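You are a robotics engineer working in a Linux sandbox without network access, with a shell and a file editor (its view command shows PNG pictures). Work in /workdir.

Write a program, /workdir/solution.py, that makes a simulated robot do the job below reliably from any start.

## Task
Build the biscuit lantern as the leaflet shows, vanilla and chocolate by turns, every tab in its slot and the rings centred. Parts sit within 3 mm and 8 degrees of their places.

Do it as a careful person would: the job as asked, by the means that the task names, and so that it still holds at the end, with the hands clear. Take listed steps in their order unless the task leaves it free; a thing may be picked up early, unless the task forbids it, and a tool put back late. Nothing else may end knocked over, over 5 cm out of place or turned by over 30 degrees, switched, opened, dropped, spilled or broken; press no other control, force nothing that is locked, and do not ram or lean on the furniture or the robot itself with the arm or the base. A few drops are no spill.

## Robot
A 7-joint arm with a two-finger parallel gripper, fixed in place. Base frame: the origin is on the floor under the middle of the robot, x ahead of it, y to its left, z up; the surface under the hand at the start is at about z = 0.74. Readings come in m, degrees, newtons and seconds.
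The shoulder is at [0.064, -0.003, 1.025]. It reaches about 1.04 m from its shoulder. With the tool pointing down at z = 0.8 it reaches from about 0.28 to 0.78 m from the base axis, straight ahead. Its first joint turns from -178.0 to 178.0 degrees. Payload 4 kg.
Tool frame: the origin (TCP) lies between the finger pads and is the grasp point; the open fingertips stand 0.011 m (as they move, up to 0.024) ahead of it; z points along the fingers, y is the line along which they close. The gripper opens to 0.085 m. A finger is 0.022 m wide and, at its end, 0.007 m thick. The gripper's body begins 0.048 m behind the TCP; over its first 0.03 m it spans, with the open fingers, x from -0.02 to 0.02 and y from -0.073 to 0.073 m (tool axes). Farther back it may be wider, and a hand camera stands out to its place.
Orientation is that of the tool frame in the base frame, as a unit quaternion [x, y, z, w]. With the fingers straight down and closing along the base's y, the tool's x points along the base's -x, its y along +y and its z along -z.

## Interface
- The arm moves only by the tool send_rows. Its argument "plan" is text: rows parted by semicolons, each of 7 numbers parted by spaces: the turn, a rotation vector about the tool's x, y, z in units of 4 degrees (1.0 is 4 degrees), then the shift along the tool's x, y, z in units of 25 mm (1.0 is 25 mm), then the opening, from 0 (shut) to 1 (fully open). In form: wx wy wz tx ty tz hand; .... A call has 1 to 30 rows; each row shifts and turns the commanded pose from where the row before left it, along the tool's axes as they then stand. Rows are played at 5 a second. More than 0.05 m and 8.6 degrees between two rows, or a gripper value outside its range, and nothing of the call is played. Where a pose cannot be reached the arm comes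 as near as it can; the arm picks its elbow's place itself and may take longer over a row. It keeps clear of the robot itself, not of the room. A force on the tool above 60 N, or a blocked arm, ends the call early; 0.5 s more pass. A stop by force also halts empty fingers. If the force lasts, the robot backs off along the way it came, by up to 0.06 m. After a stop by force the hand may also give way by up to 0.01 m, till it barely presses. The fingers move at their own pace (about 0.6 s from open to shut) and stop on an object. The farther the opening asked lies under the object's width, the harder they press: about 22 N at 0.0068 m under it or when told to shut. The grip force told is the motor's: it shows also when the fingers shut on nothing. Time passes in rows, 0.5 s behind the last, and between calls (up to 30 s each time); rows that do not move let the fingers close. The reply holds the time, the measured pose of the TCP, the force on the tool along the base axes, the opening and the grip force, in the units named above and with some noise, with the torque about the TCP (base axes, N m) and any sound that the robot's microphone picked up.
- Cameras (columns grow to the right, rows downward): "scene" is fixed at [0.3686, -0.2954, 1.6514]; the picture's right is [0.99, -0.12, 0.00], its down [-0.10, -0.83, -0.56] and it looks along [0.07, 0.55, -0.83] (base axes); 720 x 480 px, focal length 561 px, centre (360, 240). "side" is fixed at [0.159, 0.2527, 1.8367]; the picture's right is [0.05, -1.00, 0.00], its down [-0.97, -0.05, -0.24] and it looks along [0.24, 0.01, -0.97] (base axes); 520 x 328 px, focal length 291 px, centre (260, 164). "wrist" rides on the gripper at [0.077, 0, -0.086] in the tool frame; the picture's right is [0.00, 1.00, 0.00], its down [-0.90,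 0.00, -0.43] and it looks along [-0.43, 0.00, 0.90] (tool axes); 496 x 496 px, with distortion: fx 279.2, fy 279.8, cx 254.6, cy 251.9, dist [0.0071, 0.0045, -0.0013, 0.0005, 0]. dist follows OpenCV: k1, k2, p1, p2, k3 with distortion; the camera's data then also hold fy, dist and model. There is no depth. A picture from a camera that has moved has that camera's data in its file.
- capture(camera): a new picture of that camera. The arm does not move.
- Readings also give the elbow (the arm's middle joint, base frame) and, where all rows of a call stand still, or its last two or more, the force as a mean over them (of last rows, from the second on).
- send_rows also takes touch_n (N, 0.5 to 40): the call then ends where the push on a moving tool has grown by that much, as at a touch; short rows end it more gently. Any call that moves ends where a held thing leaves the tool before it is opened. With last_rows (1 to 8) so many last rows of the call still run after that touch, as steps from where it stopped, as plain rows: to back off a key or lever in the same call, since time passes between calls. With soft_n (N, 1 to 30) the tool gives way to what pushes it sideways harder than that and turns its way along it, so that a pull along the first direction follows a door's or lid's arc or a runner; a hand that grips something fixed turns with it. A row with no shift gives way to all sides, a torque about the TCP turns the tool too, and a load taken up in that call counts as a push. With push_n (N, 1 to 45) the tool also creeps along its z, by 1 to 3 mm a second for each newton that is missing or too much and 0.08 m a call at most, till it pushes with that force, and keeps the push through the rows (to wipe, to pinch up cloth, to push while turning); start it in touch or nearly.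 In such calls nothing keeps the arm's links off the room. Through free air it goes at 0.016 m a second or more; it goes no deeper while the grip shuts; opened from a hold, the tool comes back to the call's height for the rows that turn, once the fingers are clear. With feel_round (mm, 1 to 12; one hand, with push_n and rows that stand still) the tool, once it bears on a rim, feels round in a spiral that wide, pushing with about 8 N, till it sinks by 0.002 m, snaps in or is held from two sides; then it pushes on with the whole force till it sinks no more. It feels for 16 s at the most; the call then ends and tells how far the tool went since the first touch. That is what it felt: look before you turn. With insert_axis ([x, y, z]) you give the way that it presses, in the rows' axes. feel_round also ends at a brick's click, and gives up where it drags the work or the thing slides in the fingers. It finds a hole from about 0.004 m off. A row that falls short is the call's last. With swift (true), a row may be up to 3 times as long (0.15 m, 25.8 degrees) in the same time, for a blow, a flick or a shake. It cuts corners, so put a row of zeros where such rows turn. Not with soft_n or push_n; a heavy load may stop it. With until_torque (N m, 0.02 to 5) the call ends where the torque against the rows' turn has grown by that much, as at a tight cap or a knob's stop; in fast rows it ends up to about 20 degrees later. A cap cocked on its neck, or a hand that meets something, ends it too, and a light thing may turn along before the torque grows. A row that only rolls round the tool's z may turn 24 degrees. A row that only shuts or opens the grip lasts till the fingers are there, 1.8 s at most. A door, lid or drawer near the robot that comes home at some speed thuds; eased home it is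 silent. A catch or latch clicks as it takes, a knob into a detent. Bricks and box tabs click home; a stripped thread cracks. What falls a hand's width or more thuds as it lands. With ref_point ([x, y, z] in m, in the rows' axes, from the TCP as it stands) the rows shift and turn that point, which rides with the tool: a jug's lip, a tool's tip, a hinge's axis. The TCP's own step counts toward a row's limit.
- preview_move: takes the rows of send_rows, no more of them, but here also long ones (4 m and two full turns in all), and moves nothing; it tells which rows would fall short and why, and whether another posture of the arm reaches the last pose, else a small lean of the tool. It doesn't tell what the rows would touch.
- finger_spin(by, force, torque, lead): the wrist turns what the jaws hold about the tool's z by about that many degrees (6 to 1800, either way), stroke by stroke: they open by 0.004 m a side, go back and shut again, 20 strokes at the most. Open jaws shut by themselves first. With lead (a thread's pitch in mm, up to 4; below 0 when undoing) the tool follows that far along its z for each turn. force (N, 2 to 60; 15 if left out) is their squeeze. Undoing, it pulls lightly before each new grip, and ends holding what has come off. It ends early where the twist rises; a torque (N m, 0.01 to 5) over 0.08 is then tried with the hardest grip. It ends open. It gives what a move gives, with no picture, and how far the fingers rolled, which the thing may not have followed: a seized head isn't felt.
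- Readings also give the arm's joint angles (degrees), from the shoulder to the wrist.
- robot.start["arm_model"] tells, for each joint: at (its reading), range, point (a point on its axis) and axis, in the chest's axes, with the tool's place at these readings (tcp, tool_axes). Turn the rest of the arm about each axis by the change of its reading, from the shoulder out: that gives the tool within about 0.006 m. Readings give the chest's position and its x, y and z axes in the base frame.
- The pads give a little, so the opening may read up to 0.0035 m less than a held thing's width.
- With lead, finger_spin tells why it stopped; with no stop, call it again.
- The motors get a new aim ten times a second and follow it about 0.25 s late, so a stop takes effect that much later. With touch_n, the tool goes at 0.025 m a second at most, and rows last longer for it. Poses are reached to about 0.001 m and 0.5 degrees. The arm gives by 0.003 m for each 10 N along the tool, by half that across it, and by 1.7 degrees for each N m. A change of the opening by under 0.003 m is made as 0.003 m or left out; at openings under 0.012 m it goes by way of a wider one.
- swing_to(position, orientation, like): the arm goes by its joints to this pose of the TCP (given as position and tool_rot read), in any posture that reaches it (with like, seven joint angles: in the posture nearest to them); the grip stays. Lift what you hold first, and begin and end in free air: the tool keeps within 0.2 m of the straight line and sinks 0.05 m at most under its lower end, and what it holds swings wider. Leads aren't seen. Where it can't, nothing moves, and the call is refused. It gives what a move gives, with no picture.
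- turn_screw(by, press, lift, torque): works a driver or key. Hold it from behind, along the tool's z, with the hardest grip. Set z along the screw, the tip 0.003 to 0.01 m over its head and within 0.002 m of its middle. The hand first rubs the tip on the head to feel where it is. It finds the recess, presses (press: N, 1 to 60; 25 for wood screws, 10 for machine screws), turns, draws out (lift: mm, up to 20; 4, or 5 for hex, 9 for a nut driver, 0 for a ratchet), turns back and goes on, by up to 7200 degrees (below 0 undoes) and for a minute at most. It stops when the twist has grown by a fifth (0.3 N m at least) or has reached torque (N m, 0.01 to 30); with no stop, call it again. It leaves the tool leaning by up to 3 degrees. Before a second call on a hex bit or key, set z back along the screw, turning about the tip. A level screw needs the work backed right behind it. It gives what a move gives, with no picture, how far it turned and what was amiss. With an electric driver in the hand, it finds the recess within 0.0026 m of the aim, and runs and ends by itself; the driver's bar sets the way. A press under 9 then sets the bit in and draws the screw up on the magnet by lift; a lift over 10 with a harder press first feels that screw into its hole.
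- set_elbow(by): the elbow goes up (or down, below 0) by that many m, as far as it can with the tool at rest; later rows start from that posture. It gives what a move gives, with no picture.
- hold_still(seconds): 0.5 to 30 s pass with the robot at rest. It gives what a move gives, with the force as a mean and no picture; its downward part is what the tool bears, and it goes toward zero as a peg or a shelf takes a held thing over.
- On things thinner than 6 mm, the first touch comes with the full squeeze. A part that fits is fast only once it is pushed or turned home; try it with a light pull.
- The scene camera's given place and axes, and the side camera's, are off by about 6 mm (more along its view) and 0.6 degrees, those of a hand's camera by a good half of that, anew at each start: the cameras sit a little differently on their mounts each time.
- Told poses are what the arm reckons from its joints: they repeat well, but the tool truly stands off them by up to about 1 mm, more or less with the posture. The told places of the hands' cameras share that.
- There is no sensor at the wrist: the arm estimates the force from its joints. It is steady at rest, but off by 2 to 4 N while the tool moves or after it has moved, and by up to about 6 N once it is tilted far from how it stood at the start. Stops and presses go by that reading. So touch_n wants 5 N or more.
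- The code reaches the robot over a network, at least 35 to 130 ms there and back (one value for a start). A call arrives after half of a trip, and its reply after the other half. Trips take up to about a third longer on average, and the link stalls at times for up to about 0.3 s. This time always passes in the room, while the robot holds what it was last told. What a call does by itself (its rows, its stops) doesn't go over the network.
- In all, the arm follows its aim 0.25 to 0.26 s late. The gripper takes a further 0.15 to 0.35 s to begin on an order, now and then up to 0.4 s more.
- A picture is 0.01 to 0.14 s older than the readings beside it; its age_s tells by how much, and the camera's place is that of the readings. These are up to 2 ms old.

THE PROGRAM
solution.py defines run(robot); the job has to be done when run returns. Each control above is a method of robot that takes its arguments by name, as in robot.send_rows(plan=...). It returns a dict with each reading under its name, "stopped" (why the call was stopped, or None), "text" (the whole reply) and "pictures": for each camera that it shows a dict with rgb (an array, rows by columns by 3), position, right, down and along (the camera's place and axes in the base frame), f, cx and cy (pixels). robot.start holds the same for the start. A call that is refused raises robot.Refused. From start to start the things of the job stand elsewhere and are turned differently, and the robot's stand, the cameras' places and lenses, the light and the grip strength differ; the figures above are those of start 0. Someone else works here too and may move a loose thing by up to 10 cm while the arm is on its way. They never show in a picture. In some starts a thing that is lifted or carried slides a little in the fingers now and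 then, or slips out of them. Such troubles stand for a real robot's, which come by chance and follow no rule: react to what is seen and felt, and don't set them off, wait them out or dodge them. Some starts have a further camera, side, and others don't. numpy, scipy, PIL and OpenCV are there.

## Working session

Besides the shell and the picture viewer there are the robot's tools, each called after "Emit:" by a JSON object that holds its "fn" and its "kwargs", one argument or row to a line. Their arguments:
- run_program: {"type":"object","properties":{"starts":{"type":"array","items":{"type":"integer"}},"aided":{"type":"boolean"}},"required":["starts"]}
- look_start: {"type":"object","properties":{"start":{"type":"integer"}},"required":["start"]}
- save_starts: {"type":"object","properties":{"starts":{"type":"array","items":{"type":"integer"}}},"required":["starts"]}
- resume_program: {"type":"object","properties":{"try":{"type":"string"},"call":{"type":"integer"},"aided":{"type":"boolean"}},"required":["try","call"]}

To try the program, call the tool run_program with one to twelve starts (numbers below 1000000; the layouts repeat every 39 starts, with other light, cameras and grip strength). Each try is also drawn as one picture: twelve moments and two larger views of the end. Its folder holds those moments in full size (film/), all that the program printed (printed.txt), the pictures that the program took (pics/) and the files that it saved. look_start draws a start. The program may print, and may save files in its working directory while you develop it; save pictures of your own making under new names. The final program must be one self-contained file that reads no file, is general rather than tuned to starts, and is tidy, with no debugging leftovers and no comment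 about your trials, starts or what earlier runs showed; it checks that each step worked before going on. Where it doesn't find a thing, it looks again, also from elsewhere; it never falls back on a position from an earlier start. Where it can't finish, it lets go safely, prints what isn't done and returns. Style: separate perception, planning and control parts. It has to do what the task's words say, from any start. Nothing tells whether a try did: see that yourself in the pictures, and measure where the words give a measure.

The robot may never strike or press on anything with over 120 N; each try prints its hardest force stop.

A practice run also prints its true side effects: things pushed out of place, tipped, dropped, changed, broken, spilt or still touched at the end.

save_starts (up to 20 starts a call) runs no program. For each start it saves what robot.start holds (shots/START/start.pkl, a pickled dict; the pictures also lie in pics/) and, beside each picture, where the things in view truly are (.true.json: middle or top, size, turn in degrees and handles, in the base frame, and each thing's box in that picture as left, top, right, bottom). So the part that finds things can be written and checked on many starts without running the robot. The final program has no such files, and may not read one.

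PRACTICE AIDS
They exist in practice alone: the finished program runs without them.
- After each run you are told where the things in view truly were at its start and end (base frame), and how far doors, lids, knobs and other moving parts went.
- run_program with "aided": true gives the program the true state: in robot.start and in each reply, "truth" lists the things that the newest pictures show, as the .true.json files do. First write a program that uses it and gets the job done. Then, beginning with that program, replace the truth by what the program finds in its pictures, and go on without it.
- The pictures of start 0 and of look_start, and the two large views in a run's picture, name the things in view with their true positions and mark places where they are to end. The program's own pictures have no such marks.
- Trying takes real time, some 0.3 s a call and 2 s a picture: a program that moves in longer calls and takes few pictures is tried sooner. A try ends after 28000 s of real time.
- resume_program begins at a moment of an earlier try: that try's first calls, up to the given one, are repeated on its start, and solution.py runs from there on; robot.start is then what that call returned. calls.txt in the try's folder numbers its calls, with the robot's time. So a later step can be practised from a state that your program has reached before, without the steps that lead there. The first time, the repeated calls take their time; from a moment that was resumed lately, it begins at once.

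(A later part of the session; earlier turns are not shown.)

```bash
cd /workdir && cat src/c*.py src/d*.py
```

```text
# The hand, in the tool's axes.

FULL_OPENING = 85 * MM
HALF_PAD = 11 * MM


def tip_ahead(opening):
    """How far the fingertips stand ahead of the TCP: they swing forward as they shut."""
    return 11 * MM + np.sqrt((57.5 * MM) ** 2 - (opening / 2 - 5.6 * MM) ** 2) - 44 * MM


@functools.cache
def fingers_at(half_millimetres):
    y, tip = half_millimetres / 4, tip_ahead(half_millimetres / 2 * MM) / MM
    finger = [box(-11, 11, y, y + 7.5, tip - 38, tip),
              loft([(rectangle(-11, 11, y + 1, y + 21), tip - 42), (rectangle(-7.5, 7.5, y + 3, y + 13.5), tip - 6.5)]),
              loft([(rectangle(-20, 20, 7, 62 + y / 3.5), -72), (rectangle(-17, 17, y + 2, y + 30), tip - 40)])]
    return Shape(finger + [solid.moved(turn(z=180)) for solid in finger] + [box(-22, 22, -68, 68, -90, -64)])


def fingers_shape(opening):
    return fingers_at(round(min(opening, FULL_OPENING) / MM * 2))


@functools.cache
def hand_points(opening):
    return np.vstack([fingers_shape(opening).skin, WRIST.skin])


WRIST = Shape([lathe([(46, -300), (46, -95), (38, -78)], 12), box(-58, 0, -30, 30, -130, -84),
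               box(30, 97, -26, 26, -126, -78), lathe([(78, -230), (78, -160)], 12)], spacing=3 * MM)
PADS_SHADE = Shape([box(-14, -2, -4, 4, -20, 20)])


class Grip:
    """A way to hold a part: the tool's pose in the part's axes, the width held, and how much it is disliked."""

    def __init__(self, tool, width, slack, cost):
        self.tool = tool
        self.width = width
        self.approach_opening = min(width + 2 * slack, FULL_OPENING)
        self.release_opening = min(width + 9 * MM, FULL_OPENING)
        self.cost = cost


def grips(closing, down, deepest, width, tilts, cost=0.0, slack=8.0):
    """Grips that close along `closing` and reach along `down` to the point `deepest` (mm), tilted by each of `tilts`."""
    closing, down = unit(closing), unit(down)
    side = np.cross(closing, down)
    found = []
    for tilt in tilts:
        cos, sin = np.cos(np.radians(tilt)), np.sin(np.radians(tilt))
        along = down * cos + side * sin
        tips = np.array(deepest) * MM + HALF_PAD * (side * cos * np.clip(tilt / 30, -1, 1) - down * abs(sin))
        tool = frame(tips - along * tip_ahead(width * MM), np.c_[np.cross(closing, along), closing, along])
        found += [Grip(tool @ turn(z=flip), width * MM, slack * MM, cost) for flip in (0, 180)]
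    return found


# The parts. Each has z up as it stands in the lantern.

class Kind:
    """A kind of thing: its shape, the turns that leave it alike, the ways it can rest flat or lean, and the ways to hold it.

    It sinks into its seat by `depth`, with `play` along its x and y; the hand keeps `berth` more away from it (all mm).
    A biscuit is brittle and is held with little more than `squeeze` (N). A flat thing is the same either way up.
    """

    def __init__(self, name, shape, turns=1, rests=(), leans=(), holds=(), depth=0, play=(1.2, 1.2), berth=0,
                 squeeze=1.6, flat=False):
        self.name = name
        self.brittle = shape.colour in FLAVOURS
        self.squeeze = squeeze
        self.flat = flat
        self.shape = shape
        self.depth = depth * MM
        self.play = np.array(play) * MM
        self.berth = berth * MM
        self.alike = [turn(z=360 * k / turns) for k in range(turns)]
        self.rests = [np.eye(4), *rests]
        self.leans = list(leans)
        self.grips = list(holds)
        self.colours = {shape.colour, *(colour for colour, _ in shape.patches)} - {None}

    def upright(self, pose):
        """The pose, or for a flat thing that lies face down, the like pose with its face up."""
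        return pose @ shift(z=2 * self.shape.middle[2]) @ turn(x=180) if self.flat and pose[2, 2] < 0 else pose

    def probes(self):
        """A few points on the thing, by colour."""
        coloured = [(self.shape.colour, solid) for solid in self.shape.solids if self.shape.colour] + self.shape.patches
        points = {colour: [] for colour in self.colours}
        for k, (colour, solid) in enumerate(coloured):
            skin = solid.skin(self.shape.radius / 12)[len(solid.corners):]
            for other, patch in coloured[k + 1:]:
                skin = skin[(other == colour) | (patch.gap(skin) > 0.5 * MM)]
            points[colour] += list(skin)
        total = sum(map(len, points.values()))
        return [(colour, np.random.default_rng(0).permutation(found)[:12 + 70 * len(found) // total])
                for colour, found in sorted(points.items())]


FLAVOURS = ("vanilla", "chocolate")
X, Y, Z = np.eye(3)
SMALL_TILTS = (0, -8, 8, -16, 16, -24, 24, -32, 32)
LARGE_TILTS = (-40, 40, -50, 50, -60, 60)
RAISING_TILTS = (-30, -40, -50, -60)
FREEING_TILTS = (0, -18, 18, -36, 36)
FLAT = [turn(x=90), turn(x=-90)]
ON_EDGE = [turn(y=90), turn(y=-90)]

THIN = 6.5
SLOT_RADIUS = 48.25
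WINDOW_HEIGHT = 80
BASE_THICKNESS = 12
ROOF_THICKNESS = 14
RING_THICKNESS = 11
BASE_ABOVE_TABLE = 24 * MM
TRAY_HEIGHT = 10 * MM
TABLE_EDGE = 210 * MM
TAB_PLAY = (2.0, 1.0)


def hexagon(thickness, colour, patches=()):
    slot = rectangle(SLOT_RADIUS - 4.15, SLOT_RADIUS + 4.15, -13.6, 13.6)
    slots = [carry(turn(z=60 * k), at_height(slot, 0))[:, :2] for k in range(6)]
    return Shape([prism(circle(71.6, 6, 30), -thickness, 0, slots + [circle(19.55)])], colour, patches=patches)


def tab(length):
    root = rectangle(-12.5, 12.5, -THIN / 2, THIN / 2)
    return loft([(rectangle(-10.5, 10.5, -1.3, 1.3), -length), (root, 2.7 - length), (root, 0)])


def window(colour, pane):
    arch = mirrored([(12.9, 15.8), (12.9, 48.6), (9.6, 55.8), (0, 68.5)])
    body = slab(rectangle(-24, 24, 0, WINDOW_HEIGHT), THIN, [arch])
    upper_tab = tab(6).moved(shift(z=WINDOW_HEIGHT * MM) @ turn(y=180))
    shape = Shape([body, tab(11), upper_tab], colour, patches=[(pane, slab(arch, THIN + 0.2))])
    holds = grips(Y, -Z, (0, 0, 58), THIN, SMALL_TILTS) + grips(X, -Z, (0, 0, 55), 48, SMALL_TILTS + LARGE_TILTS[:2], 2.5)
    holds += grips(Y, -Z, (12, 0, 56), THIN, (40, 50), 3) + grips(X, Y, (0, 2.3, 58), 48, RAISING_TILTS, 3)
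    for height in (18, 40, 62):
        holds += grips(X, Y, (0, 2.3, height), 48, FREEING_TILTS, 4, slack=4)
    return Kind(colour + " window", shape, 2, FLAT + ON_EDGE, [turn(y=180)], holds, 11, TAB_PLAY, squeeze=2.3)


def leaf(colour):
    shape = Shape([slab(mirrored([(16.8, 0), (16.8, 14.6), (15.9, 19), (7.9, 26.8), (0, 33.7)]), THIN), tab(7)], colour, MM)
    holds = grips(X, -Z, (0, 0, 6), 34, SMALL_TILTS) + grips(Y, -Z, (0, 0, 12), THIN, SMALL_TILTS + LARGE_TILTS[:4], 2)
    holds += grips(X, -Z, (0, 5, 6), 34, (0, -8, -16), 0.2) + grips(X, Y, (0, 2.3, 8), 34, RAISING_TILTS, 3)
    holds += grips(X, Y, (0, 2.3, 9), 34, FREEING_TILTS, 4, slack=3) + grips(Z, Y, (0, 2.3, 13.3), 40.5, FREEING_TILTS, 5, slack=3)
    return Kind(colour + " leaf", shape, 2, FLAT + ON_EDGE, [turn(y=133), turn(y=-133)], holds, 7, TAB_PLAY)


def ring(name, colour, radius, hole):
    outline = circle(radius * np.where(np.arange(32) % 2, 1, 0.967))
    shape = Shape([prism(outline, -RING_THICKNESS, 0, [circle(hole)])], colour, crisp=False)
    holds = [grip for tilts, cost, slack in ((SMALL_TILTS, 0, 8), (LARGE_TILTS, 3, 8), (FREEING_TILTS, 4, 3))
             for grip in grips(Y, -Z, (0, 0, -8.5), radius * 1.96, tilts, cost, slack)]
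    return Kind(name + " ring", shape, 16, (), [turn(x=20), turn(x=90)], holds, flat=True)


def candle():
    flame = lathe([(1.6, 31.5), (4.1, 38), (1.7, 47.1)], 12)
    shape = Shape([lathe([(17.5, 0), (18.2, 3), (18.2, 31.5)], 32), flame], "white", patches=[("gold", flame)])
    holds = grips(Y, -Z, (0, 0, 15), 36.5, SMALL_TILTS + LARGE_TILTS) + grips(Y, -Z, (-4, 0, 15), 36.5, (70, 80))
    holds += grips(Y, -Z, (-3, 0, 15), 36.5, (40, 60, 70, 80, 88, 96), 3, slack=4)
    return Kind("candle", shape, 24, FLAT[:1], [turn(x=24)], holds, 12)


def finial():
    outer, inner = np.radians(np.linspace(-90, 60.4, 14)), np.radians(np.linspace(46, -90, 12)[1:])
    half = np.vstack([np.c_[16 * np.cos(outer), 29.5 + 16 * np.sin(outer)],
                      np.c_[11.4 * np.cos(inner), 35.2 + 11.4 * np.sin(inner)]])
    shape = Shape([lathe([(3.6, -16), (4.3, -14.3), (4.3, 0)], 12), lathe([(8.6, 0), (9.2, 10.6), (7, 15)]),
                   slab(mirrored(half.round(3)), 6.1)], "gold", MM)
    holds = grips(Y, -Z, (0, 0, 17), 6.1, SMALL_TILTS + LARGE_TILTS[:4], slack=10)
    for roll in (0, -12, 12, -25, 25):
        holds += grips(heading(roll), heading(roll + 90), (0, 2.5, 29.5), 32, (25, 12, 0, -12, *RAISING_TILTS, -70), 3 + abs(roll) / 20)
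    on_horns = [turn(x=101.5), turn(x=-101.5)]
    on_peg = [turn(x=pitch) @ turn(z=roll) for pitch, roll in ((80, 0), (80, -25), (80, 25), (75, 90))]
    return Kind("finial", shape, 2, on_horns, on_peg, holds, 16)


PLATE_RIM = [box(66, 74, -14, 14, -9, -8).moved(turn(z=60 * k)) for k in range(6)]
BASE = Kind("base", hexagon(BASE_THICKNESS - 1, "chocolate", [("blue", solid) for solid in PLATE_RIM]), 6)
PLATE = Kind("plate", Shape([prism(circle(80, 16), -24, -11)], spacing=4 * MM))
ROOF = Kind("roof", hexagon(ROOF_THICKNESS, "vanilla"), 6, holds=grips(X, -Z, (39.1, 0, -11.5), 45.5, SMALL_TILTS[:5]),
            depth=6, play=(0.6, 0.6), squeeze=2.6, flat=True)
WINDOWS = {"vanilla": window("vanilla", "red"), "chocolate": window("chocolate", "gold")}
LEAVES = {flavour: leaf(flavour) for flavour in FLAVOURS}
RINGS = [ring("largest", "chocolate", 41, 17), ring("large", "vanilla", 35.5, 14.5),
         ring("middle", "chocolate", 28.8, 12), ring("small", "vanilla", 22, 8.8), ring("smallest", "chocolate", 14.8, 5.5)]
CANDLE = candle()
FINIAL = finial()


# The rack holds windows and leaves upright in sockets. Its y points to the back of the table, its z = 0 on the table.

RACK_ROWS = [(WINDOWS["vanilla"], 98.7), (WINDOWS["chocolate"], 33.7), (LEAVES["chocolate"], -36.3), (LEAVES["vanilla"], -96.3)]
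RACK_PLACES = [(kind, shift(x * MM, y * MM, 22 * MM)) for kind, y in RACK_ROWS for x in (-85, 0, 85)]
RACK_PATCHES = [(colour, solid.moved(place)) for kind, place in RACK_PLACES
                for colour, solid in [(kind.shape.colour, kind.shape.solids[0])] + kind.shape.patches]
RACK = Kind("rack", Shape([box(-139, 139, -185, 133, 0, 10)], spacing=4 * MM, patches=RACK_PATCHES))
SOCKET = Kind("socket", Shape([prism(rectangle(-18.5, 18.5, -9, 9), -12, 0, [rectangle(-13.6, 13.6, -4.2, 4.2)])]), 2)
HOLDER = Kind("holder", Shape([prism(circle(11, 16), -22, 0, [circle(4.8, 16)])]))
HOLDER_PLACE = shift(45 * MM, -156.4 * MM, 32 * MM)
LEAFLET = Kind("leaflet", Shape([box(-201, 201, 0, 1, 0, 293).moved(turn(x=-25))], "white", 5 * MM), berth=20)
# The rest of the table, beyond the rack, has other things on it; the hand keeps out of it.
BEYOND = Kind("beyond", Shape([box(260, 700, 38, 420, 0, 95)]))


# Where a part may be set aside, from the base's top (x to the front): on the table around the plate, or on the rings' tray.
SPARE_SPOTS = [shift(x * MM, y * MM, z - BASE_ABOVE_TABLE) for xs, ys, z in (
    ((150, -140), (-55, 0, 55), 0), ((-45, 25, 95), (-225, -285, -345), TRAY_HEIGHT)) for x in xs for y in ys]


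# ======================================================================================================================
# Perception: pictures and model fitting
# ======================================================================================================================

def ramp(values, low, high):
    return np.clip((values - low) / (high - low), 0, 1)


class Camera:
    """What has been learnt about one camera: the error of its told place, and its colour cast."""

    def __init__(self):
        self.correction = np.eye(4)
        self.casts = []

    def colour_maps(self, rgb):
        """How much each pixel looks like each colour of the kit, from 0 to 1, whatever the light."""
        red, green, blue = np.moveaxis(np.log(cv2.GaussianBlur(rgb, (0, 0), 1.0) + 8), -1, 0)
        light = (red + green + blue) / 3
        flavour, warmth = red - 1.8 * green + 0.8 * blue, red - blue
        lit = light > np.percentile(light, 40)
        if len(self.casts) < 9:
            self.casts.append(np.median(flavour[lit]))
        flavour, warmth, light = flavour - np.median(self.casts), warmth - np.median(warmth[lit]), light - np.median(light[lit])
        vanilla = ramp(-flavour, 0.07, 0.17) * ramp(warmth, -0.55, -0.35)
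        glossy = 0.7 * ramp(cv2.GaussianBlur(flavour, (0, 0), 1.5), 0.02, 0.08) * ramp(-light, 0.4, 0.7)
        return {"chocolate": np.maximum(ramp(flavour, 0.09, 0.2), glossy) * ramp(cv2.dilate(flavour, np.ones((5, 5))), 0.9, 0.65),
                "vanilla": vanilla,
                "gold": ramp(-flavour, 0.17, 0.37) * vanilla,
                "red": ramp(flavour, 0.45, 0.7),
                "blue": ramp(-warmth, 0.6, 1.0),
                "white": ramp(light, 0.1, 0.35) * (1 - vanilla) * ramp(warmth, 0.3, 0.1)}


class View:
    """One picture, with its camera's data and, for the hand's camera, the state of the hand."""

    def __init__(self, picture, camera=None, tool=None, opening=None):
        self.rgb = np.asarray(picture["rgb"], np.float32)
        self.size = np.array(self.rgb.shape[1::-1])
        self.focal = np.array([picture["f"], picture.get("fy", picture["f"])])
        self.centre = np.array([picture["cx"], picture["cy"]]) - 0.5
        self.lens = np.asarray(picture.get("dist", np.zeros(5)), float)
        axes = np.c_[picture["right"], picture["down"], picture["along"]]
        self.told = frame(picture["position"], Rotation.from_matrix(axes).as_matrix())
        self.camera = camera or Camera()
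        self.tool = tool
        self.opening = opening
        self.smooth = cv2.GaussianBlur(self.rgb, (0, 0), 0.6)
        self.colours = self.camera.colour_maps(self.rgb)
        self.tints = {}

    @property
    def pose(self):
        return self.told @ self.camera.correction

    def pixels(self, points):
        """Pixels of points given in the camera's axes."""
        x, y = np.moveaxis(points[..., :2] / np.maximum(points[..., 2:], 0.01), -1, 0)
        k1, k2, p1, p2, k3 = self.lens
        r2 = np.minimum(x * x + y * y, 3.0)
        scale = 1 + r2 * (k1 + r2 * (k2 + r2 * k3))
        u = x * scale + 2 * p1 * x * y + p2 * (r2 + 2 * x * x)
        v = y * scale + 2 * p2 * x * y + p1 * (r2 + 2 * y * y)
        return np.stack([u, v], -1) * self.focal + self.centre

    def project(self, points):
        return self.pixels(carry(inverse(self.pose), points))

    def rays(self, pixels):
        matrix = np.array([[self.focal[0], 0, self.centre[0]], [0, self.focal[1], self.centre[1]], [0, 0, 1]])
        flat = cv2.undistortPoints(np.asarray(pixels, float).reshape(-1, 1, 2), matrix, self.lens).reshape(-1, 2)
        return unit(np.c_[flat, np.ones(len(flat))] @ self.pose[:3, :3].T)

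    def on_level(self, pixels, z):
        """Where the rays of these pixels meet the level z."""
        rays, eye = self.rays(pixels), self.pose[:3, 3]
        return eye + rays * (z - eye[2]) / np.minimum(rays[:, 2:], -1e-3)

    def shows(self, pixels, margin=0):
        return np.all((pixels >= margin) & (pixels <= self.size - 1 - margin), axis=-1)

    def tinted(self, colours):
        """How much each pixel is at or beside any of these colours."""
        key = frozenset(colours)
        if key not in self.tints:
            self.tints[key] = cv2.dilate(np.max([self.colours[colour] for colour in colours], 0), np.ones((5, 5)))
        return self.tints[key]

    def hand(self):
        """The hand as a thing that blocks this view: a list of (shape, pose)."""
        return [] if self.tool is None else [(fingers_shape(self.opening), self.tool)]

    def silhouette(self, shape, pose):
        """The pixels that a shape covers, holes and hollows included."""
        mask = np.zeros(self.rgb.shape[:2], np.uint8)
        for solid in shape.solids:
            corners = carry(inverse(self.pose) @ pose, solid.corners)
            if corners[:, 2].min() > 0.005:
                cv2.fillConvexPoly(mask, cv2.convexHull(self.pixels(corners).clip(-3000, 3000).round().astype(np.int32)), 1)
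        return mask


def sample(image, pixels):
    flat = np.asarray(pixels, np.float32).reshape(-1, 2)
    rows = -(-len(flat) // 1000)
    grid = np.resize(flat, (rows, 1000, 2))
    values = cv2.remap(image, grid, None, cv2.INTER_LINEAR, borderMode=cv2.BORDER_REPLICATE)
    return values.reshape((rows * 1000,) + image.shape[2:])[:len(flat)].reshape(pixels.shape[:-1] + image.shape[2:])


def in_sight(view, points, blockers):
    """Which points (base frame) the view shows past the blockers, a list of (shape, pose)."""
    eye = view.pose[:3, 3]
    local = carry(inverse(view.pose), points)
    seen = (local[:, 2] > 0.02) & view.shows(view.pixels(local), 4)
    rays = unit(points - eye)
    for shape, pose in blockers:
        middle = carry(pose, shape.middle) - eye
        near = seen & (middle @ middle - (rays @ middle) ** 2 < shape.radius ** 2)
        if near.any():
            back = inverse(pose)
            seen[near] = ~shape.hides(carry(back, eye), carry(back, points[near]))
    return seen


def outline_marks(view, shape, pose, blockers, creases):
    """The shape's edge marks that the view should show: points, directions, and which of them lie on its outline."""
    eye = carry(inverse(pose), view.pose[:3, 3])
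    found = []
    for solid, marks in zip(shape.solids, shape.marks):
        points, along, left, right, hole = np.split(marks, (3, 6, 9, 12), 1)
        towards = unit(eye - points)
        facing = np.c_[(left * towards).sum(1), (right * towards).sum(1)]
        rim = facing[:, 0] * facing[:, 1] < 0
        sharp = (left * right).sum(1) < 0.6
        keep = rim | (sharp & (facing.min(1) > 0.12) & creases & shape.crisp)
        keep &= ~sharp | (np.where(hole[:, 0], facing[:, 0], facing.max(1)) > 0.12)
        keep &= np.abs((along * towards).sum(1)) < 0.95
        keep[keep] = ~shape.hides(eye, points[keep], but=solid)
        found.append(np.c_[points, along * np.where(facing[:, :1] > 0, 1, -1), rim][keep])
    found = np.vstack(found)
    found = found[in_sight(view, carry(pose, found[:, :3]), blockers)]
    return found[:, :3], found[:, 3:6], found[:, 6] > 0


class Sighting:
    """The edges of one shape in one view: where the model puts them and where the picture has them."""

    def __init__(self, view, shape, pose, blockers, reach):
        self.view = view
        self.points, along, self.rim = outline_marks(view, shape, pose, blockers, creases=reach < 5)
        self.count = len(self.points)
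        if self.count:
            self._search(shape, pose, along, reach)

    def _search(self, shape, pose, along, reach):
        view, step = self.view, 0.5
        self.expected = view.project(carry(pose, self.points))
        tangent = unit(view.project(carry(pose, self.points + along * 0.1 * MM)) - self.expected)
        self.normal = np.c_[-tangent[:, 1], tangent[:, 0]]
        offsets = np.arange(-reach - 3, reach + 3.01, step)
        line = self.expected[:, None] + offsets[:, None] * self.normal[:, None]
        profile = np.mean([sample(view.smooth, line + side * tangent[:, None]) for side in (-1, 0, 1)], 0)
        contrast = np.linalg.norm(np.gradient(profile, step, axis=1), axis=2)
        merit = np.minimum(contrast / (profile.mean(2) + 30) / 0.08, 4) ** 0.5
        self.bounds = np.zeros(0)
        if shape.colour:
            inside = sample(view.colours[shape.colour], line)
            for colour, solid in shape.patches:
                if solid in shape.solids and (on := solid.gap(self.points) < 0.1 * MM).any():
                    inside[on] = sample(view.colours[colour], line[on])
            drop = np.roll(inside, 4, 1) - np.roll(inside, -4, 1)
            self.bounds = drop[self.rim, len(offsets) // 2]
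            merit *= np.where(self.rim[:, None], np.clip(0.35 + drop, 0.05, 1), 0.5)
        peak = (contrast >= np.roll(contrast, 1, 1)) & (contrast > np.roll(contrast, -1, 1)) & (contrast > 1.5)
        merit *= peak & (np.abs(offsets) <= reach)
        best = (merit * np.exp(-0.5 * (offsets / (0.7 * reach)) ** 2)).argmax(1).clip(1, len(offsets) - 2)
        rows = np.arange(self.count)
        before, at, after = (contrast[rows, best + k] for k in (-1, 0, 1))
        fine = np.clip(0.5 * (before - after) / np.minimum(before - 2 * at + after, -1e-6), -0.5, 0.5)
        self.offset = offsets[best] + fine * step
        self.weight = np.minimum(merit[rows, best], 1.0)

    def errors(self, placing):
        """How far (px) the found edges lie outside the model's, were the shape at `placing` in the camera's axes."""
        moved = self.view.pixels(carry(placing, self.points)) - self.expected
        return self.offset - (moved * self.normal).sum(1)


class Fit:
    """The result of an alignment, with three measures from 0 to 1.

    support is the share of the models' edges that the pictures bear out; key is the same, but with each edge counted by
    how much the result rests on it; outline tells how sharply the things' colours end where their outlines should be.
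    """

    def __init__(self, values, support=0.0, key=0.0, outline=0.0):
        self.values = values
        self.support = support
        self.key = key
        self.merit = support + key
        self.outline = outline


def align(subjects, spread, reaches):
    """Finds the values that lay the models' edges on the pictures' edges.

    subjects(values) lists (view, shape, pose, blockers); spread is how far each value may be from zero.
    """
    spread = np.asarray(spread, float)
    values = np.zeros(len(spread))

    def placings(at):
        return [inverse(view.pose) @ pose for view, _, pose, _ in subjects(at)]

    for reach in reaches:
        sightings = [Sighting(*subject, reach) for subject in subjects(values)]
        used = [k for k, sighting in enumerate(sightings) if sighting.count]
        if not used:
            return Fit(values)

        def errors(at):
            placed = placings(at)
            return np.concatenate([sightings[k].errors(placed[k]) for k in used])

        weight = np.concatenate([sightings[k].weight for k in used])
        base = errors(values)
        slopes = np.array([(base - errors(values + step)) / 1e-3 for step in np.diag(spread) * 1e-3]).T
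        change = np.zeros(len(values))
        for scale in np.geomspace(reach, max(reach / 5, 0.5), 6):
            left = base - slopes @ change
            trust = weight / (1 + (left / scale) ** 2) ** 2 / (4 * max(scale, 0.5) ** 2)
            system = slopes.T @ (slopes * trust[:, None]) + np.eye(len(values))
            change = np.linalg.solve(system, slopes.T @ (trust * base) - values / spread)
        values = values + change * spread
    borne_out = np.exp(-(errors(values) / 1.2) ** 2) * ramp(weight, 0.05, 0.3)
    bounds = np.concatenate([sightings[k].bounds for k in used])
    leverage = (slopes * np.linalg.solve(slopes.T @ slopes + np.eye(len(values)), slopes.T).T).sum(1) + 1e-9
    return Fit(values, borne_out.sum() / max(len(borne_out), 60), borne_out @ leverage / leverage.sum(),
               max(bounds.sum(), 0) / max(len(bounds), 40))
```

```bash
cd /workdir && cat src/e*.py
```

```text
# ======================================================================================================================
# Perception: finding things
# ======================================================================================================================

SURE, LIKELY, FAINT = 0.6, 0.43, 0.33
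ROBOT_RADIUS = 0.17
DENT = 0.3 * MM
SLIDE = np.array([4 * MM, 6 * MM, 9])


def best_first(pairs):
    return sorted(pairs, key=lambda pair: -pair[0])


class Thing:
    """A thing of some kind, its pose where that is known, and other spots at which it may be."""

    def __init__(self, kind, pose=None):
        self.kind = kind
        self.shape = kind.shape
        self.pose = pose
        self.last_pose = None
        self.leads = []
        self.searches = 0

    @property
    def middle(self):
        return carry(self.pose, self.shape.middle)

    def lose(self, spot):
        """Forgets the pose; the thing is likeliest to be near this spot."""
        self.pose, self.last_pose = None, self.pose
        self.leads.insert(0, np.array(spot))

    def adopt(self, found):
        """Takes the likeliest of some (confidence, pose) pairs as the pose, and the next ones as leads."""
        found = best_first(found)
        if found and found[0][0] > LIKELY:
            self.pose = found.pop(0)[1]
        self.leads = [carry(pose, self.shape.middle) for confidence, pose in found[:2] if confidence > FAINT]


class Evidence:
    """Where some views show a kind's colours that no known thing accounts for."""

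    def __init__(self, kind, views, known):
        self.kind = kind
        self.views = views
        self.maps = []
        for view in views:
            free = np.ones(view.rgb.shape[:2], np.float32)
            for thing in known:
                if thing.shape.colour:
                    coloured = view.tinted(thing.kind.colours) if thing.kind is not LEAFLET else 1
                    free *= 1 - coloured * cv2.dilate(view.silhouette(thing.shape, thing.pose), np.ones((7, 7)))
            for shape, pose in view.hand():
                free *= 1 - cv2.dilate(view.silhouette(shape, pose), np.ones((9, 9)))
            free[[0, -1]] = free[:, [0, -1]] = 0
            self.maps.append({colour: np.dstack([view.colours[colour] * free, free]) for colour in kind.colours})

    def share(self, colour, points):
        """For groups of points (last but one axis), the share that falls on the colour, over all views."""
        total = np.zeros(points.shape[:-2] + (2,))
        for view, maps in zip(self.views, self.maps):
            back = inverse(view.pose)
            ahead = carry(back, points[..., 0, :])
            near = (ahead[..., 2] > 0.03) & view.shows(view.pixels(ahead), -150)
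            if near.any():
                total[near] += sample(maps[colour], view.pixels(carry(back, points[near]))).mean(-2)
        return total[..., 0] / (total[..., 1] + 0.15 * len(self.views) ** 0.7)

    def score(self, poses):
        """How well the kind lies on its colours at each of these poses."""
        poses = np.asarray(poses)
        shares = [self.share(colour, np.einsum("nij,mj->nmi", poses[:, :3, :3], points) + poses[:, None, :3, 3])
                  for colour, points in self.kind.probes]
        return np.average(shares, 0, [len(points) for _, points in self.kind.probes])

    def seeds(self, colour, radius, levels, around, within):
        """The likeliest spots for a patch of this colour and size, near a point and at these heights."""
        cell = max(3 * MM, radius / 12)
        steps = np.arange(-within, within, cell)
        grid = np.stack(np.meshgrid(steps, steps, indexing="ij"), -1) + around[:2]
        size = int(radius / cell) | 1
        found = []
        for z in levels:
            spots = np.dstack([grid, np.full(grid.shape[:2], z)])
            share = self.share(colour, spots[:, :, None]) ** 2
            share = cv2.GaussianBlur(share, (0, 0), size / 2) - cv2.GaussianBlur(share, (0, 0), size * 1.2)
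            peaks = (share == cv2.dilate(share, np.ones((2 * size + 1,) * 2))) & (share > 0.01)
            peaks &= (np.hypot(*np.meshgrid(steps, steps)) < within) & (np.linalg.norm(grid, axis=2) > ROBOT_RADIUS)
            found += zip(share[peaks], spots[peaks])
        seeds = []
        for _, spot in sorted(found, key=lambda peak: -peak[0]):
            if all(np.linalg.norm(spot - seed) > radius for seed in seeds):
                seeds.append(spot)
        return seeds[:5]

    def breadth(self, axes, spot):
        """How broadly the kind, turned in each of these ways, faces the cameras: 1 at its broadest."""
        thinness = np.linalg.inv(np.cov(self.kind.shape.skin.T))
        sights = unit([view.pose[:3, 3] - spot for view in self.views if view.shows(view.project(spot), -150)] or [UP]) @ axes
        return np.sqrt((sights @ thinness * sights).sum(2) / np.linalg.eigvalsh(thinness).max()).mean(1)

    def swarm(self, seed, rest, floors, rng):
        """Good poses near the seed, as (merit, pose), the best first.

        The kind rests in one way on one of the floors or, with no rest given, lies in any way. Each of many guesses climbs
        by random steps, and the worst drop out on the way.
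        """
        shape, brood = self.kind.shape, 12
        if rest is None:
            axes, freedom = Rotation.random(600, rng).as_matrix(), np.ones(6)
            middles = np.tile(seed, (len(axes), 1))
        else:
            places = list(itertools.product(range(0, 360, 20), floors))
            axes = np.array([(turn(z=yaw) @ rest)[:3, :3] for yaw, _ in places])
            middles = np.array([(*seed[:2], floor - ((shape.corners - shape.middle) @ rest[2, :3]).min()) for _, floor in places])
            freedom = np.array([1, 1, 0, 0, 0, 1.0])
        for step in np.geomspace(0.3, 0.015, 9):
            change = rng.normal(0, step, (len(axes), brood, 6)) * freedom
            change[:, 0] = 0
            turns = Rotation.from_rotvec(change[..., 3:].reshape(-1, 3) * min(1.5, 0.2 / step)).as_matrix()
            axes = turns @ np.repeat(axes, brood, 0)
            middles = (middles[:, None] + change[..., :3] * shape.radius).reshape(-1, 3)
            poses = np.tile(np.eye(4), (len(axes), 1, 1))
            poses[:, :3, :3], poses[:, :3, 3] = axes, middles - axes @ shape.middle
            merits = self.score(poses) * self.breadth(axes, seed) ** 0.2
            best = merits.reshape(-1, brood).argmax(1) + np.arange(0, len(merits), brood)
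            best = best[np.argsort(-merits[best])][:max(4, int(len(best) * 0.65))]
            axes, middles = axes[best], middles[best]
        return list(zip(merits[best], map(self.kind.upright, poses[best])))

    def confidence(self, pose, fit):
        return float(fit.support ** 0.6 * (fit.outline * self.score([pose])[0]) ** 0.2)


def spread(across, up, tilt, yaw):
    """How unsure a pose is, in mm and degrees."""
    return np.array([across * MM, across * MM, up * MM, tilt, tilt, yaw])


class Scene:
    """What is known about the table and the things on it."""

    def __init__(self):
        self.table = 0.74
        self.rng = np.random.default_rng(1)
        self.things = []
        self.base, self.plate, self.rack, self.holder, self.leaflet = map(self.add, (BASE, PLATE, RACK, HOLDER, LEAFLET))
        self.sockets = [self.add(SOCKET) for _ in RACK_PLACES]
        self.racked = [self.add(kind) for kind, _ in RACK_PLACES]
        self.parts = self.racked + [self.add(kind) for kind in [ROOF, FINIAL, CANDLE, *RINGS]]
        self.beyond = self.add(BEYOND)
        self.lantern = [self.base, self.plate]
        self.seats = []

    def add(self, kind):
        self.things.append(Thing(kind))
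        return self.things[-1]

    def known(self, *but):
        return [thing for thing in self.things if thing.pose is not None and thing not in but]

    def loose(self, kind=None):
        return [part for part in self.parts if part not in self.lantern and kind in (None, part.kind)]

    def blockers(self, view, *but):
        return view.hand() + [(thing.shape, thing.pose) for thing in self.known(self.leaflet, self.beyond, *but)]

    def floors(self, around, within):
        """The levels on which a thing may lie near a point."""
        heights = dict.fromkeys((BASE, ROOF, *RINGS), 0) | dict.fromkeys(WINDOWS.values(), WINDOW_HEIGHT * MM)
        tops = [thing.pose[2, 3] + heights[thing.kind] for thing in self.lantern if thing.kind in heights
                and thing.pose is not None and np.linalg.norm((thing.pose[:3, 3] - around)[:2]) < within + thing.shape.radius]
        floors = [self.table, self.table + TRAY_HEIGHT]
        for top in tops:
            floors += [top] * all(abs(top - floor) > 3 * MM for floor in floors)
        return floors

    def gaps(self, points, *but):
        """How far each point is from the known things, up to 30 mm."""
        gaps = np.full(len(points), 30 * MM)
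        for thing in self.known(*but):
            near = ((points - thing.middle) ** 2).sum(1) < (thing.shape.radius + 30 * MM + thing.kind.berth) ** 2
            if near.any():
                gap = thing.shape.gap(carry(inverse(thing.pose), points[near])) - thing.kind.berth
                gaps[near] = np.minimum(gaps[near], gap)
        return gaps

    def stand_at(self, kind, pose):
        """The socket, holder or seat in which a thing stands at this pose, or None."""
        stands = self.sockets + [self.holder] + [seat for seat in self.seats if seat.kind is kind and seat.host in self.lantern]
        near = [stand for stand in stands if stand.pose is not None and distance(stand.pose, pose) < 10 * MM]
        return near[0] if near and kind.depth and tilt_of(pose) < 10 else None

    def plausibility(self, thing, pose):
        """From 0 to 1: whether the thing can lie at this pose, neither within another nor in the air."""
        skin = thing.shape.skin
        points = carry(pose, skin)
        proud = points[skin[:, 2] >= skin[:, 2].min() + thing.kind.depth]
        within = np.mean(self.gaps(proud, thing, self.rack, self.plate, self.leaflet, self.beyond) < -1.5 * MM)
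        lower = points[points[:, 2] < np.median(points[:, 2]) + MM] - 8 * MM * UP
        borne = -20 * MM < lower[:, 2].min() - self.table < 14 * MM or self.gaps(lower, thing, self.beyond).min() < 0
        return float(1 - ramp(within, 0.06, 0.3)) * (1.0 if borne else 0.5)

    # One thing

    def fit(self, thing, pose, views, unsure, reaches):
        """The thing's pose near the given one that agrees best with the views' edges, and that fit."""
        pivot = shift(*thing.shape.middle)
        blockers = [self.blockers(view, thing) for view in views]

        def posed(values):
            return nudged(pose @ pivot, values) @ inverse(pivot)

        fit = align(lambda values: [(view, thing.shape, posed(values), blocked) for view, blocked in zip(views, blockers)],
                    unsure, reaches)
        return posed(fit.values), fit

    def rested(self, thing, pose):
        """The pose set flat on the floor or in the stand that it nearly rests on, or None where there is none."""
        ups = [(pose @ alike)[:3, :3] @ rest[2, :3] for rest in thing.kind.rests for alike in thing.kind.alike]
        up = max(ups, key=lambda up: up[2])
        pivot = shift(*thing.shape.middle)
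        level = nudged(pose @ pivot, np.r_[0, 0, 0, turn_of(turn_onto(up, UP))]) @ inverse(pivot)
        foot = carry(level, thing.shape.corners)[:, 2].min()
        stand = self.stand_at(thing.kind, level)
        drop = stand.pose[2, 3] - level[2, 3] if stand else min(np.array(self.floors(level[:3, 3], 0)) - foot, key=abs)
        return raised(level, drop) if angle_between(up, UP) < 10 and (stand or -5 * MM < drop < 8 * MM) else None

    def refine(self, thing, pose, views):
        """The fit of a thing at rest near this pose, or a free fit where that agrees better with the views."""
        free = self.fit(thing, pose, views, spread(6, 4, 10, 12), (8, 5, 3, 2, 2))
        starts = [(self.rested(thing, pose), 4, (8, 5, 3, 2)), (self.rested(thing, free[0]), 2, (4, 2, 2))]
        fits = [self.fit(thing, start, views, spread(across, 0.3, 0.01, 8), reaches)
                for start, across, reaches in starts if start is not None]
        flat = max(fits, key=lambda fit: fit[1].merit, default=free)
        leaning = angle_between(flat[0][2, :3], free[0][2, :3]) > 4
        return flat if flat[1].merit > free[1].merit - (0.16 if leaning else 0.45) else free

    def search(self, thing, views, around, within, fallen=False):
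        """Places where the views may show the thing: a list of (confidence, pose), the best first."""
        if not views:
            return []
        evidence = Evidence(thing.kind, views, self.known(thing))
        floors = self.floors(around, within) if fallen else [self.table + TRAY_HEIGHT, self.table]
        levels = [floor + rise for floor in floors for rise in {5 * MM, np.clip(thing.shape.middle[2], 5 * MM, 35 * MM)}]
        rests = thing.kind.rests + thing.kind.leans + [None] * fallen
        found = []
        for seed in evidence.seeds(thing.shape.colour, thing.shape.radius, levels, around, within):
            guesses = best_first(guess for rest in rests for guess in evidence.swarm(seed, rest, floors, self.rng))
            starts = []
            for merit, pose in guesses:
                if merit > max(0.2, guesses[0][0] - 0.2) and not any(much_alike(thing.kind, pose, other) for other in starts):
                    starts.append(pose)
            fits = [self.refine(thing, pose, views) for pose in starts[:10 if fallen else 5]]
            found += best_first((evidence.confidence(pose, fit) * self.plausibility(thing, pose), pose) for pose, fit in fits)[:1]
        return best_first(found)

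    def recall(self, thing, views):
        """Like a search, but only where the thing last was, or a ring lower. It finds a thing among its own colour, too."""
        if thing.last_pose is None or not views:
            return []
        evidence = Evidence(thing.kind, views, [])
        fits = [self.refine(thing, raised(thing.last_pose, -drop), views) for drop in (0, RING_THICKNESS * MM)]
        return best_first((evidence.confidence(pose, fit) * self.plausibility(thing, pose), pose)
                          for pose, fit in fits if fit.support > 0.65)[:1]

    def track(self, thing, views):
        """Brings a loose thing's pose up to date from close views. Tells whether the last of them shows it."""
        pose, _ = self.refine(thing, thing.pose, views)
        _, fit = self.fit(thing, pose, views[-1:], spread(0.5, 0.5, 0.5, 0.5), (2,))
        confidence = Evidence(thing.kind, views[-1:], []).confidence(pose, fit)
        shown = fit.support > 0.7 or (fit.support > 0.58 and confidence > LIKELY)
        if shown:
            thing.pose = nearest_alike(thing.kind, pose, thing.pose)
        return shown

    # Groups of things

    def fit_group(self, things, views, unsure, reaches, held=()):
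        """The common move that lays some things on the views' edges, and that fit."""
        pivot = frame(things[0].pose[:3, 3])
        blockers = {(view, thing): self.blockers(view, thing) + [(shape, view.tool @ pose) for shape, pose in held]
                    for view in views for thing in things}

        def move(values):
            return nudged(pivot, values) @ inverse(pivot)

        fit = align(lambda values: [(view, thing.shape, move(values) @ thing.pose, blocked)
                                    for (view, thing), blocked in blockers.items()], unsure, reaches)
        return move(fit.values), fit

    def move_lantern(self, move):
        for thing in self.lantern:
            thing.pose = move @ thing.pose

    def search_base(self, views, around, within):
        """Places where the views may show the base: a list of (confidence, pose), the best first."""
        evidence, found = Evidence(BASE, views, []), []
        height = self.table + BASE_ABOVE_TABLE
        for seed in evidence.seeds("chocolate", BASE.shape.radius, [height], around, within):
            guess = evidence.swarm(seed, np.eye(4), [height + BASE.shape.corners[:, 2].min()], self.rng)[0][1]
            pose, fit = Scene().fit(self.base, guess, views, spread(8, 6, 0.01, 12), (10, 7, 5, 3, 2))
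            found.append((evidence.confidence(pose, fit), pose))
        return best_first(found)

    def find_base(self, camera, views, around, within):
        """Finds the base for the first time. The views agree on it only once the camera has been calibrated."""
        for _, pose in self.search_base(views, around, within)[:3]:
            self.base.pose, camera.correction = pose, np.eye(4)
            if self.calibrate(camera, views, False):
                return True
        self.base.pose = self.plate.pose = None
        camera.correction = np.eye(4)
        return False

    def find_lantern(self, views):
        """Finds the base anew, and moves what stands on it along."""
        found = [pose for confidence, pose in self.search_base(views, self.base.middle, 0.2) if confidence > LIKELY]
        if found:
            self.move_lantern(nearest_alike(BASE, found[0], self.base.pose) @ inverse(self.base.pose))
        return bool(found)

    def calibrate(self, camera, views, height_known):
        """Finds where the hand's camera truly sits, and the base with it, from views of the base."""
        told, pose = camera.correction, self.base.pose
        if not height_known:
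            pose = raised(pose, self.table + BASE_ABOVE_TABLE - pose[2, 3])

        def subjects(values):
            camera.correction = told @ nudged(np.eye(4), values[:6])
            return [(view, BASE.shape, nudged(pose, values[6:]), self.blockers(view, self.base)) for view in views]

        fit = align(subjects, np.r_[spread(5, 7, 0.5, 0.5), spread(8, 3 if height_known else 0.3, 0.01, 5)],
                    (10, 6, 4, 3, 2, 2) if height_known else (20, 14, 10, 6, 4, 3, 2, 2))
        self.base.pose = self.plate.pose = subjects(fit.values)[0][2]
        self.table = self.base.pose[2, 3] - BASE_ABOVE_TABLE
        return fit.support > 0.6

    def find_rack(self, views):
        """Finds the rack by its windows' panes, and notes which of its sockets hold a part."""
        evidence = Evidence(RACK, views, self.lantern)
        guesses = [] if self.rack.pose is None else [self.rack.pose]
        for kind in WINDOWS.values():
            for seed in evidence.seeds(kind.shape.patches[0][0], 15 * MM, [self.table + 60 * MM], self.base.middle, 0.6):
                guesses += [shift(seed[0], seed[1], self.table + place[2, 3]) @ turn(z=yaw) @ inverse(place)
                            for yaw in range(0, 360, 3) for other, place in RACK_PLACES if other is kind]
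        if not guesses:
            return False
        guess = guesses[np.argmax(evidence.score(guesses))]
        fit = align(lambda values: [(view, kind.shape, nudged(guess, values) @ place, view.hand())
                                    for view in views for kind, place in RACK_PLACES], spread(8, 0.2, 0.01, 4), (8, 5, 3, 2))
        if fit.support < 0.45:
            return False
        self.rack.pose = self.beyond.pose = nudged(guess, fit.values)
        self.holder.pose = self.rack.pose @ HOLDER_PLACE
        for socket, part, (_, place) in zip(self.sockets, self.racked, RACK_PLACES):
            socket.pose = self.rack.pose @ place
            if part not in self.lantern:
                part.pose = socket.pose
        return True

    def find_leaflet(self, views):
        """Finds the leaflet, which stands behind the base and faces the front."""
        evidence = Evidence(LEAFLET, views, [])
        behind = frame(np.r_[self.base.pose[:2, 3], self.table], self.rack.pose[:3, :3])
        guesses = [behind @ shift(x, y) @ turn(z=yaw) for x in np.arange(-0.2, 0.2, 0.015)
                   for y in np.arange(0.1, 0.4, 0.015) for yaw in (-10, -5, 0, 5, 10)]
        rims = [evidence.score([guess @ shift(*step) for guess in guesses]) for step in ((0, -0.03), (0.03, 0), (-0.03, 0))]
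        guess = guesses[np.argmax(evidence.score(guesses) - 0.15 * np.mean(rims, 0))]
        self.leaflet.pose = self.fit(self.leaflet, guess, views, spread(15, 0.1, 0.01, 5), (25, 15, 8, 4))[0]

    def follow(self, seat, views, held=()):
        """Brings a seat's pose up to date from views of its landmarks. Tells whether they show these."""
        landmarks = [thing for thing in seat.landmarks if thing.pose is not None]
        move, fit = self.fit_group(landmarks, views, spread(1.5, 1, 0.05, 0.7), (5, 3, 2, 2), held)
        if fit.support < 0.55:
            wide = self.fit_group(landmarks, views, spread(8, 1, 0.05, 5), (20, 12, 7, 4, 2, 2), held)
            move, fit = wide if wide[1].support > fit.support + 0.15 else (move, fit)
        if fit.support < 0.4:
            return False
        if seat.host in self.lantern:
            self.move_lantern(move)
        else:
            seat.host.pose = move @ seat.host.pose
        if seat.guide in landmarks:
            move, fit = self.fit_group([seat.guide], views, spread(1.5, 0.01, 0.01, 0.01), (8, 5, 3, 2), held)
            seat.guide.pose = move @ seat.guide.pose if fit.support > 0.6 else seat.guide.pose
        return True

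    def seated(self, part, seat, views, tolerance):
        """Measures a part that should be in its seat. Tells whether it is there; None if the views do not show it."""
        pivot = shift(*part.shape.middle)
        pose, fit = self.fit(part, seat.pose, views, spread(2, 0.3, 0.01, 3), (6, 4, 2, 2))
        free = self.fit(part, seat.pose, views, spread(2, 2, 4, 4), (8, 5, 3, 2, 2))
        if max(free[1].support, fit.support) < 0.6:
            free = self.fit(part, seat.pose, views, spread(5, 4, 8, 8), (20, 12, 8, 5, 3, 2, 2))
        if free[1].merit > fit.merit + 0.16:
            pose, fit = free
        if fit.support < 0.55:
            return None
        error = difference(pose @ pivot, seat.pose @ pivot)
        is_round = len(part.kind.alike) > 6
        angle = np.linalg.norm(error[3:5] if is_round else error[3:])
        there = np.linalg.norm(error[:2]) < tolerance and abs(error[2]) < 2.5 * MM and angle < 6
        part.pose = frame(np.r_[pose[:2, 3], seat.pose[2, 3]], seat.pose[:3, :3]) if there and is_round else pose
        return bool(there)

    def covered(self, part):
        """Whether another part rests on this ring."""
        return part.kind in RINGS and any(0.5 < (other.middle - part.middle)[2] / (RING_THICKNESS * MM) < 2.5
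                                          and np.linalg.norm((other.middle - part.middle)[:2]) < 12 * MM
                                          for other in self.known(part))

    # A part in the hand

    def fit_held(self, thing, in_hand, width, view):
        """The pose of a held part in the tool's axes, and that fit. The pads dent it; it can slide and turn between them."""
        blockers = self.blockers(view, thing) + [(PADS_SHADE, view.tool)] * (thing.kind is FINIAL and width < 10 * MM)
        askew = 0.7 if thing.kind.brittle and thing.kind is not ROOF else 2.0

        def fit_in_hand(posed, unsure, reaches):
            return align(lambda values: [(view, thing.shape, view.tool @ posed(values), blockers)], unsure, reaches)

        def refined(start):
            def dented(values):
                return nudged(np.eye(4), values) @ np.diag([1, 1 - (DENT + values[6]) / width, 1, 1]) @ start

            fit = fit_in_hand(dented, (1.5 * MM, 0.6 * MM, 1.5 * MM, askew, 1.5, askew, 0.6 * MM), (5, 3, 2, 2))
            return nudged(np.eye(4), fit.values) @ start, dented(fit.values), fit

        def slide(along, down, twist):
            return shift(along, 0, down) @ turn(y=twist)

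        def slid(start, reaches):
            fit = fit_in_hand(lambda values: slide(*(start + values)) @ shown, (4 * MM, 4 * MM, 6), reaches)
            total = start + fit.values
            return fit.key + fit.support / 2 - 0.03 * np.sum((total / SLIDE) ** 2), slide(*total)

        pose, shown, fit = refined(in_hand)
        merit, _ = slid(np.zeros(3), (3, 2))
        if merit < 1.27:
            starts = self.rng.normal(0, SLIDE, (40, 3))
            better, change = max((slid(start, (14, 8, 4, 2)) for start in starts), key=lambda found: found[0])
            if better > merit + 0.08:
                pose, _, fit = refined(change @ pose)
        return pose, fit


def nearest_alike(kind, pose, other):
    """Of the poses in which a thing looks the same, the one that is turned least from `other`."""
    return max((pose @ alike for alike in kind.alike), key=lambda same: np.trace(same[:3, :3].T @ other[:3, :3]))


def much_alike(kind, pose, other, apart=5 * MM, turned=14):
    """Whether a thing lies in nearly the same way at two poses."""
    pivot = shift(*kind.shape.middle)
    change = difference(nearest_alike(kind, pose, other) @ pivot, other @ pivot)
    return np.linalg.norm(change[:3]) < apart and np.linalg.norm(change[3:]) < turned
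```

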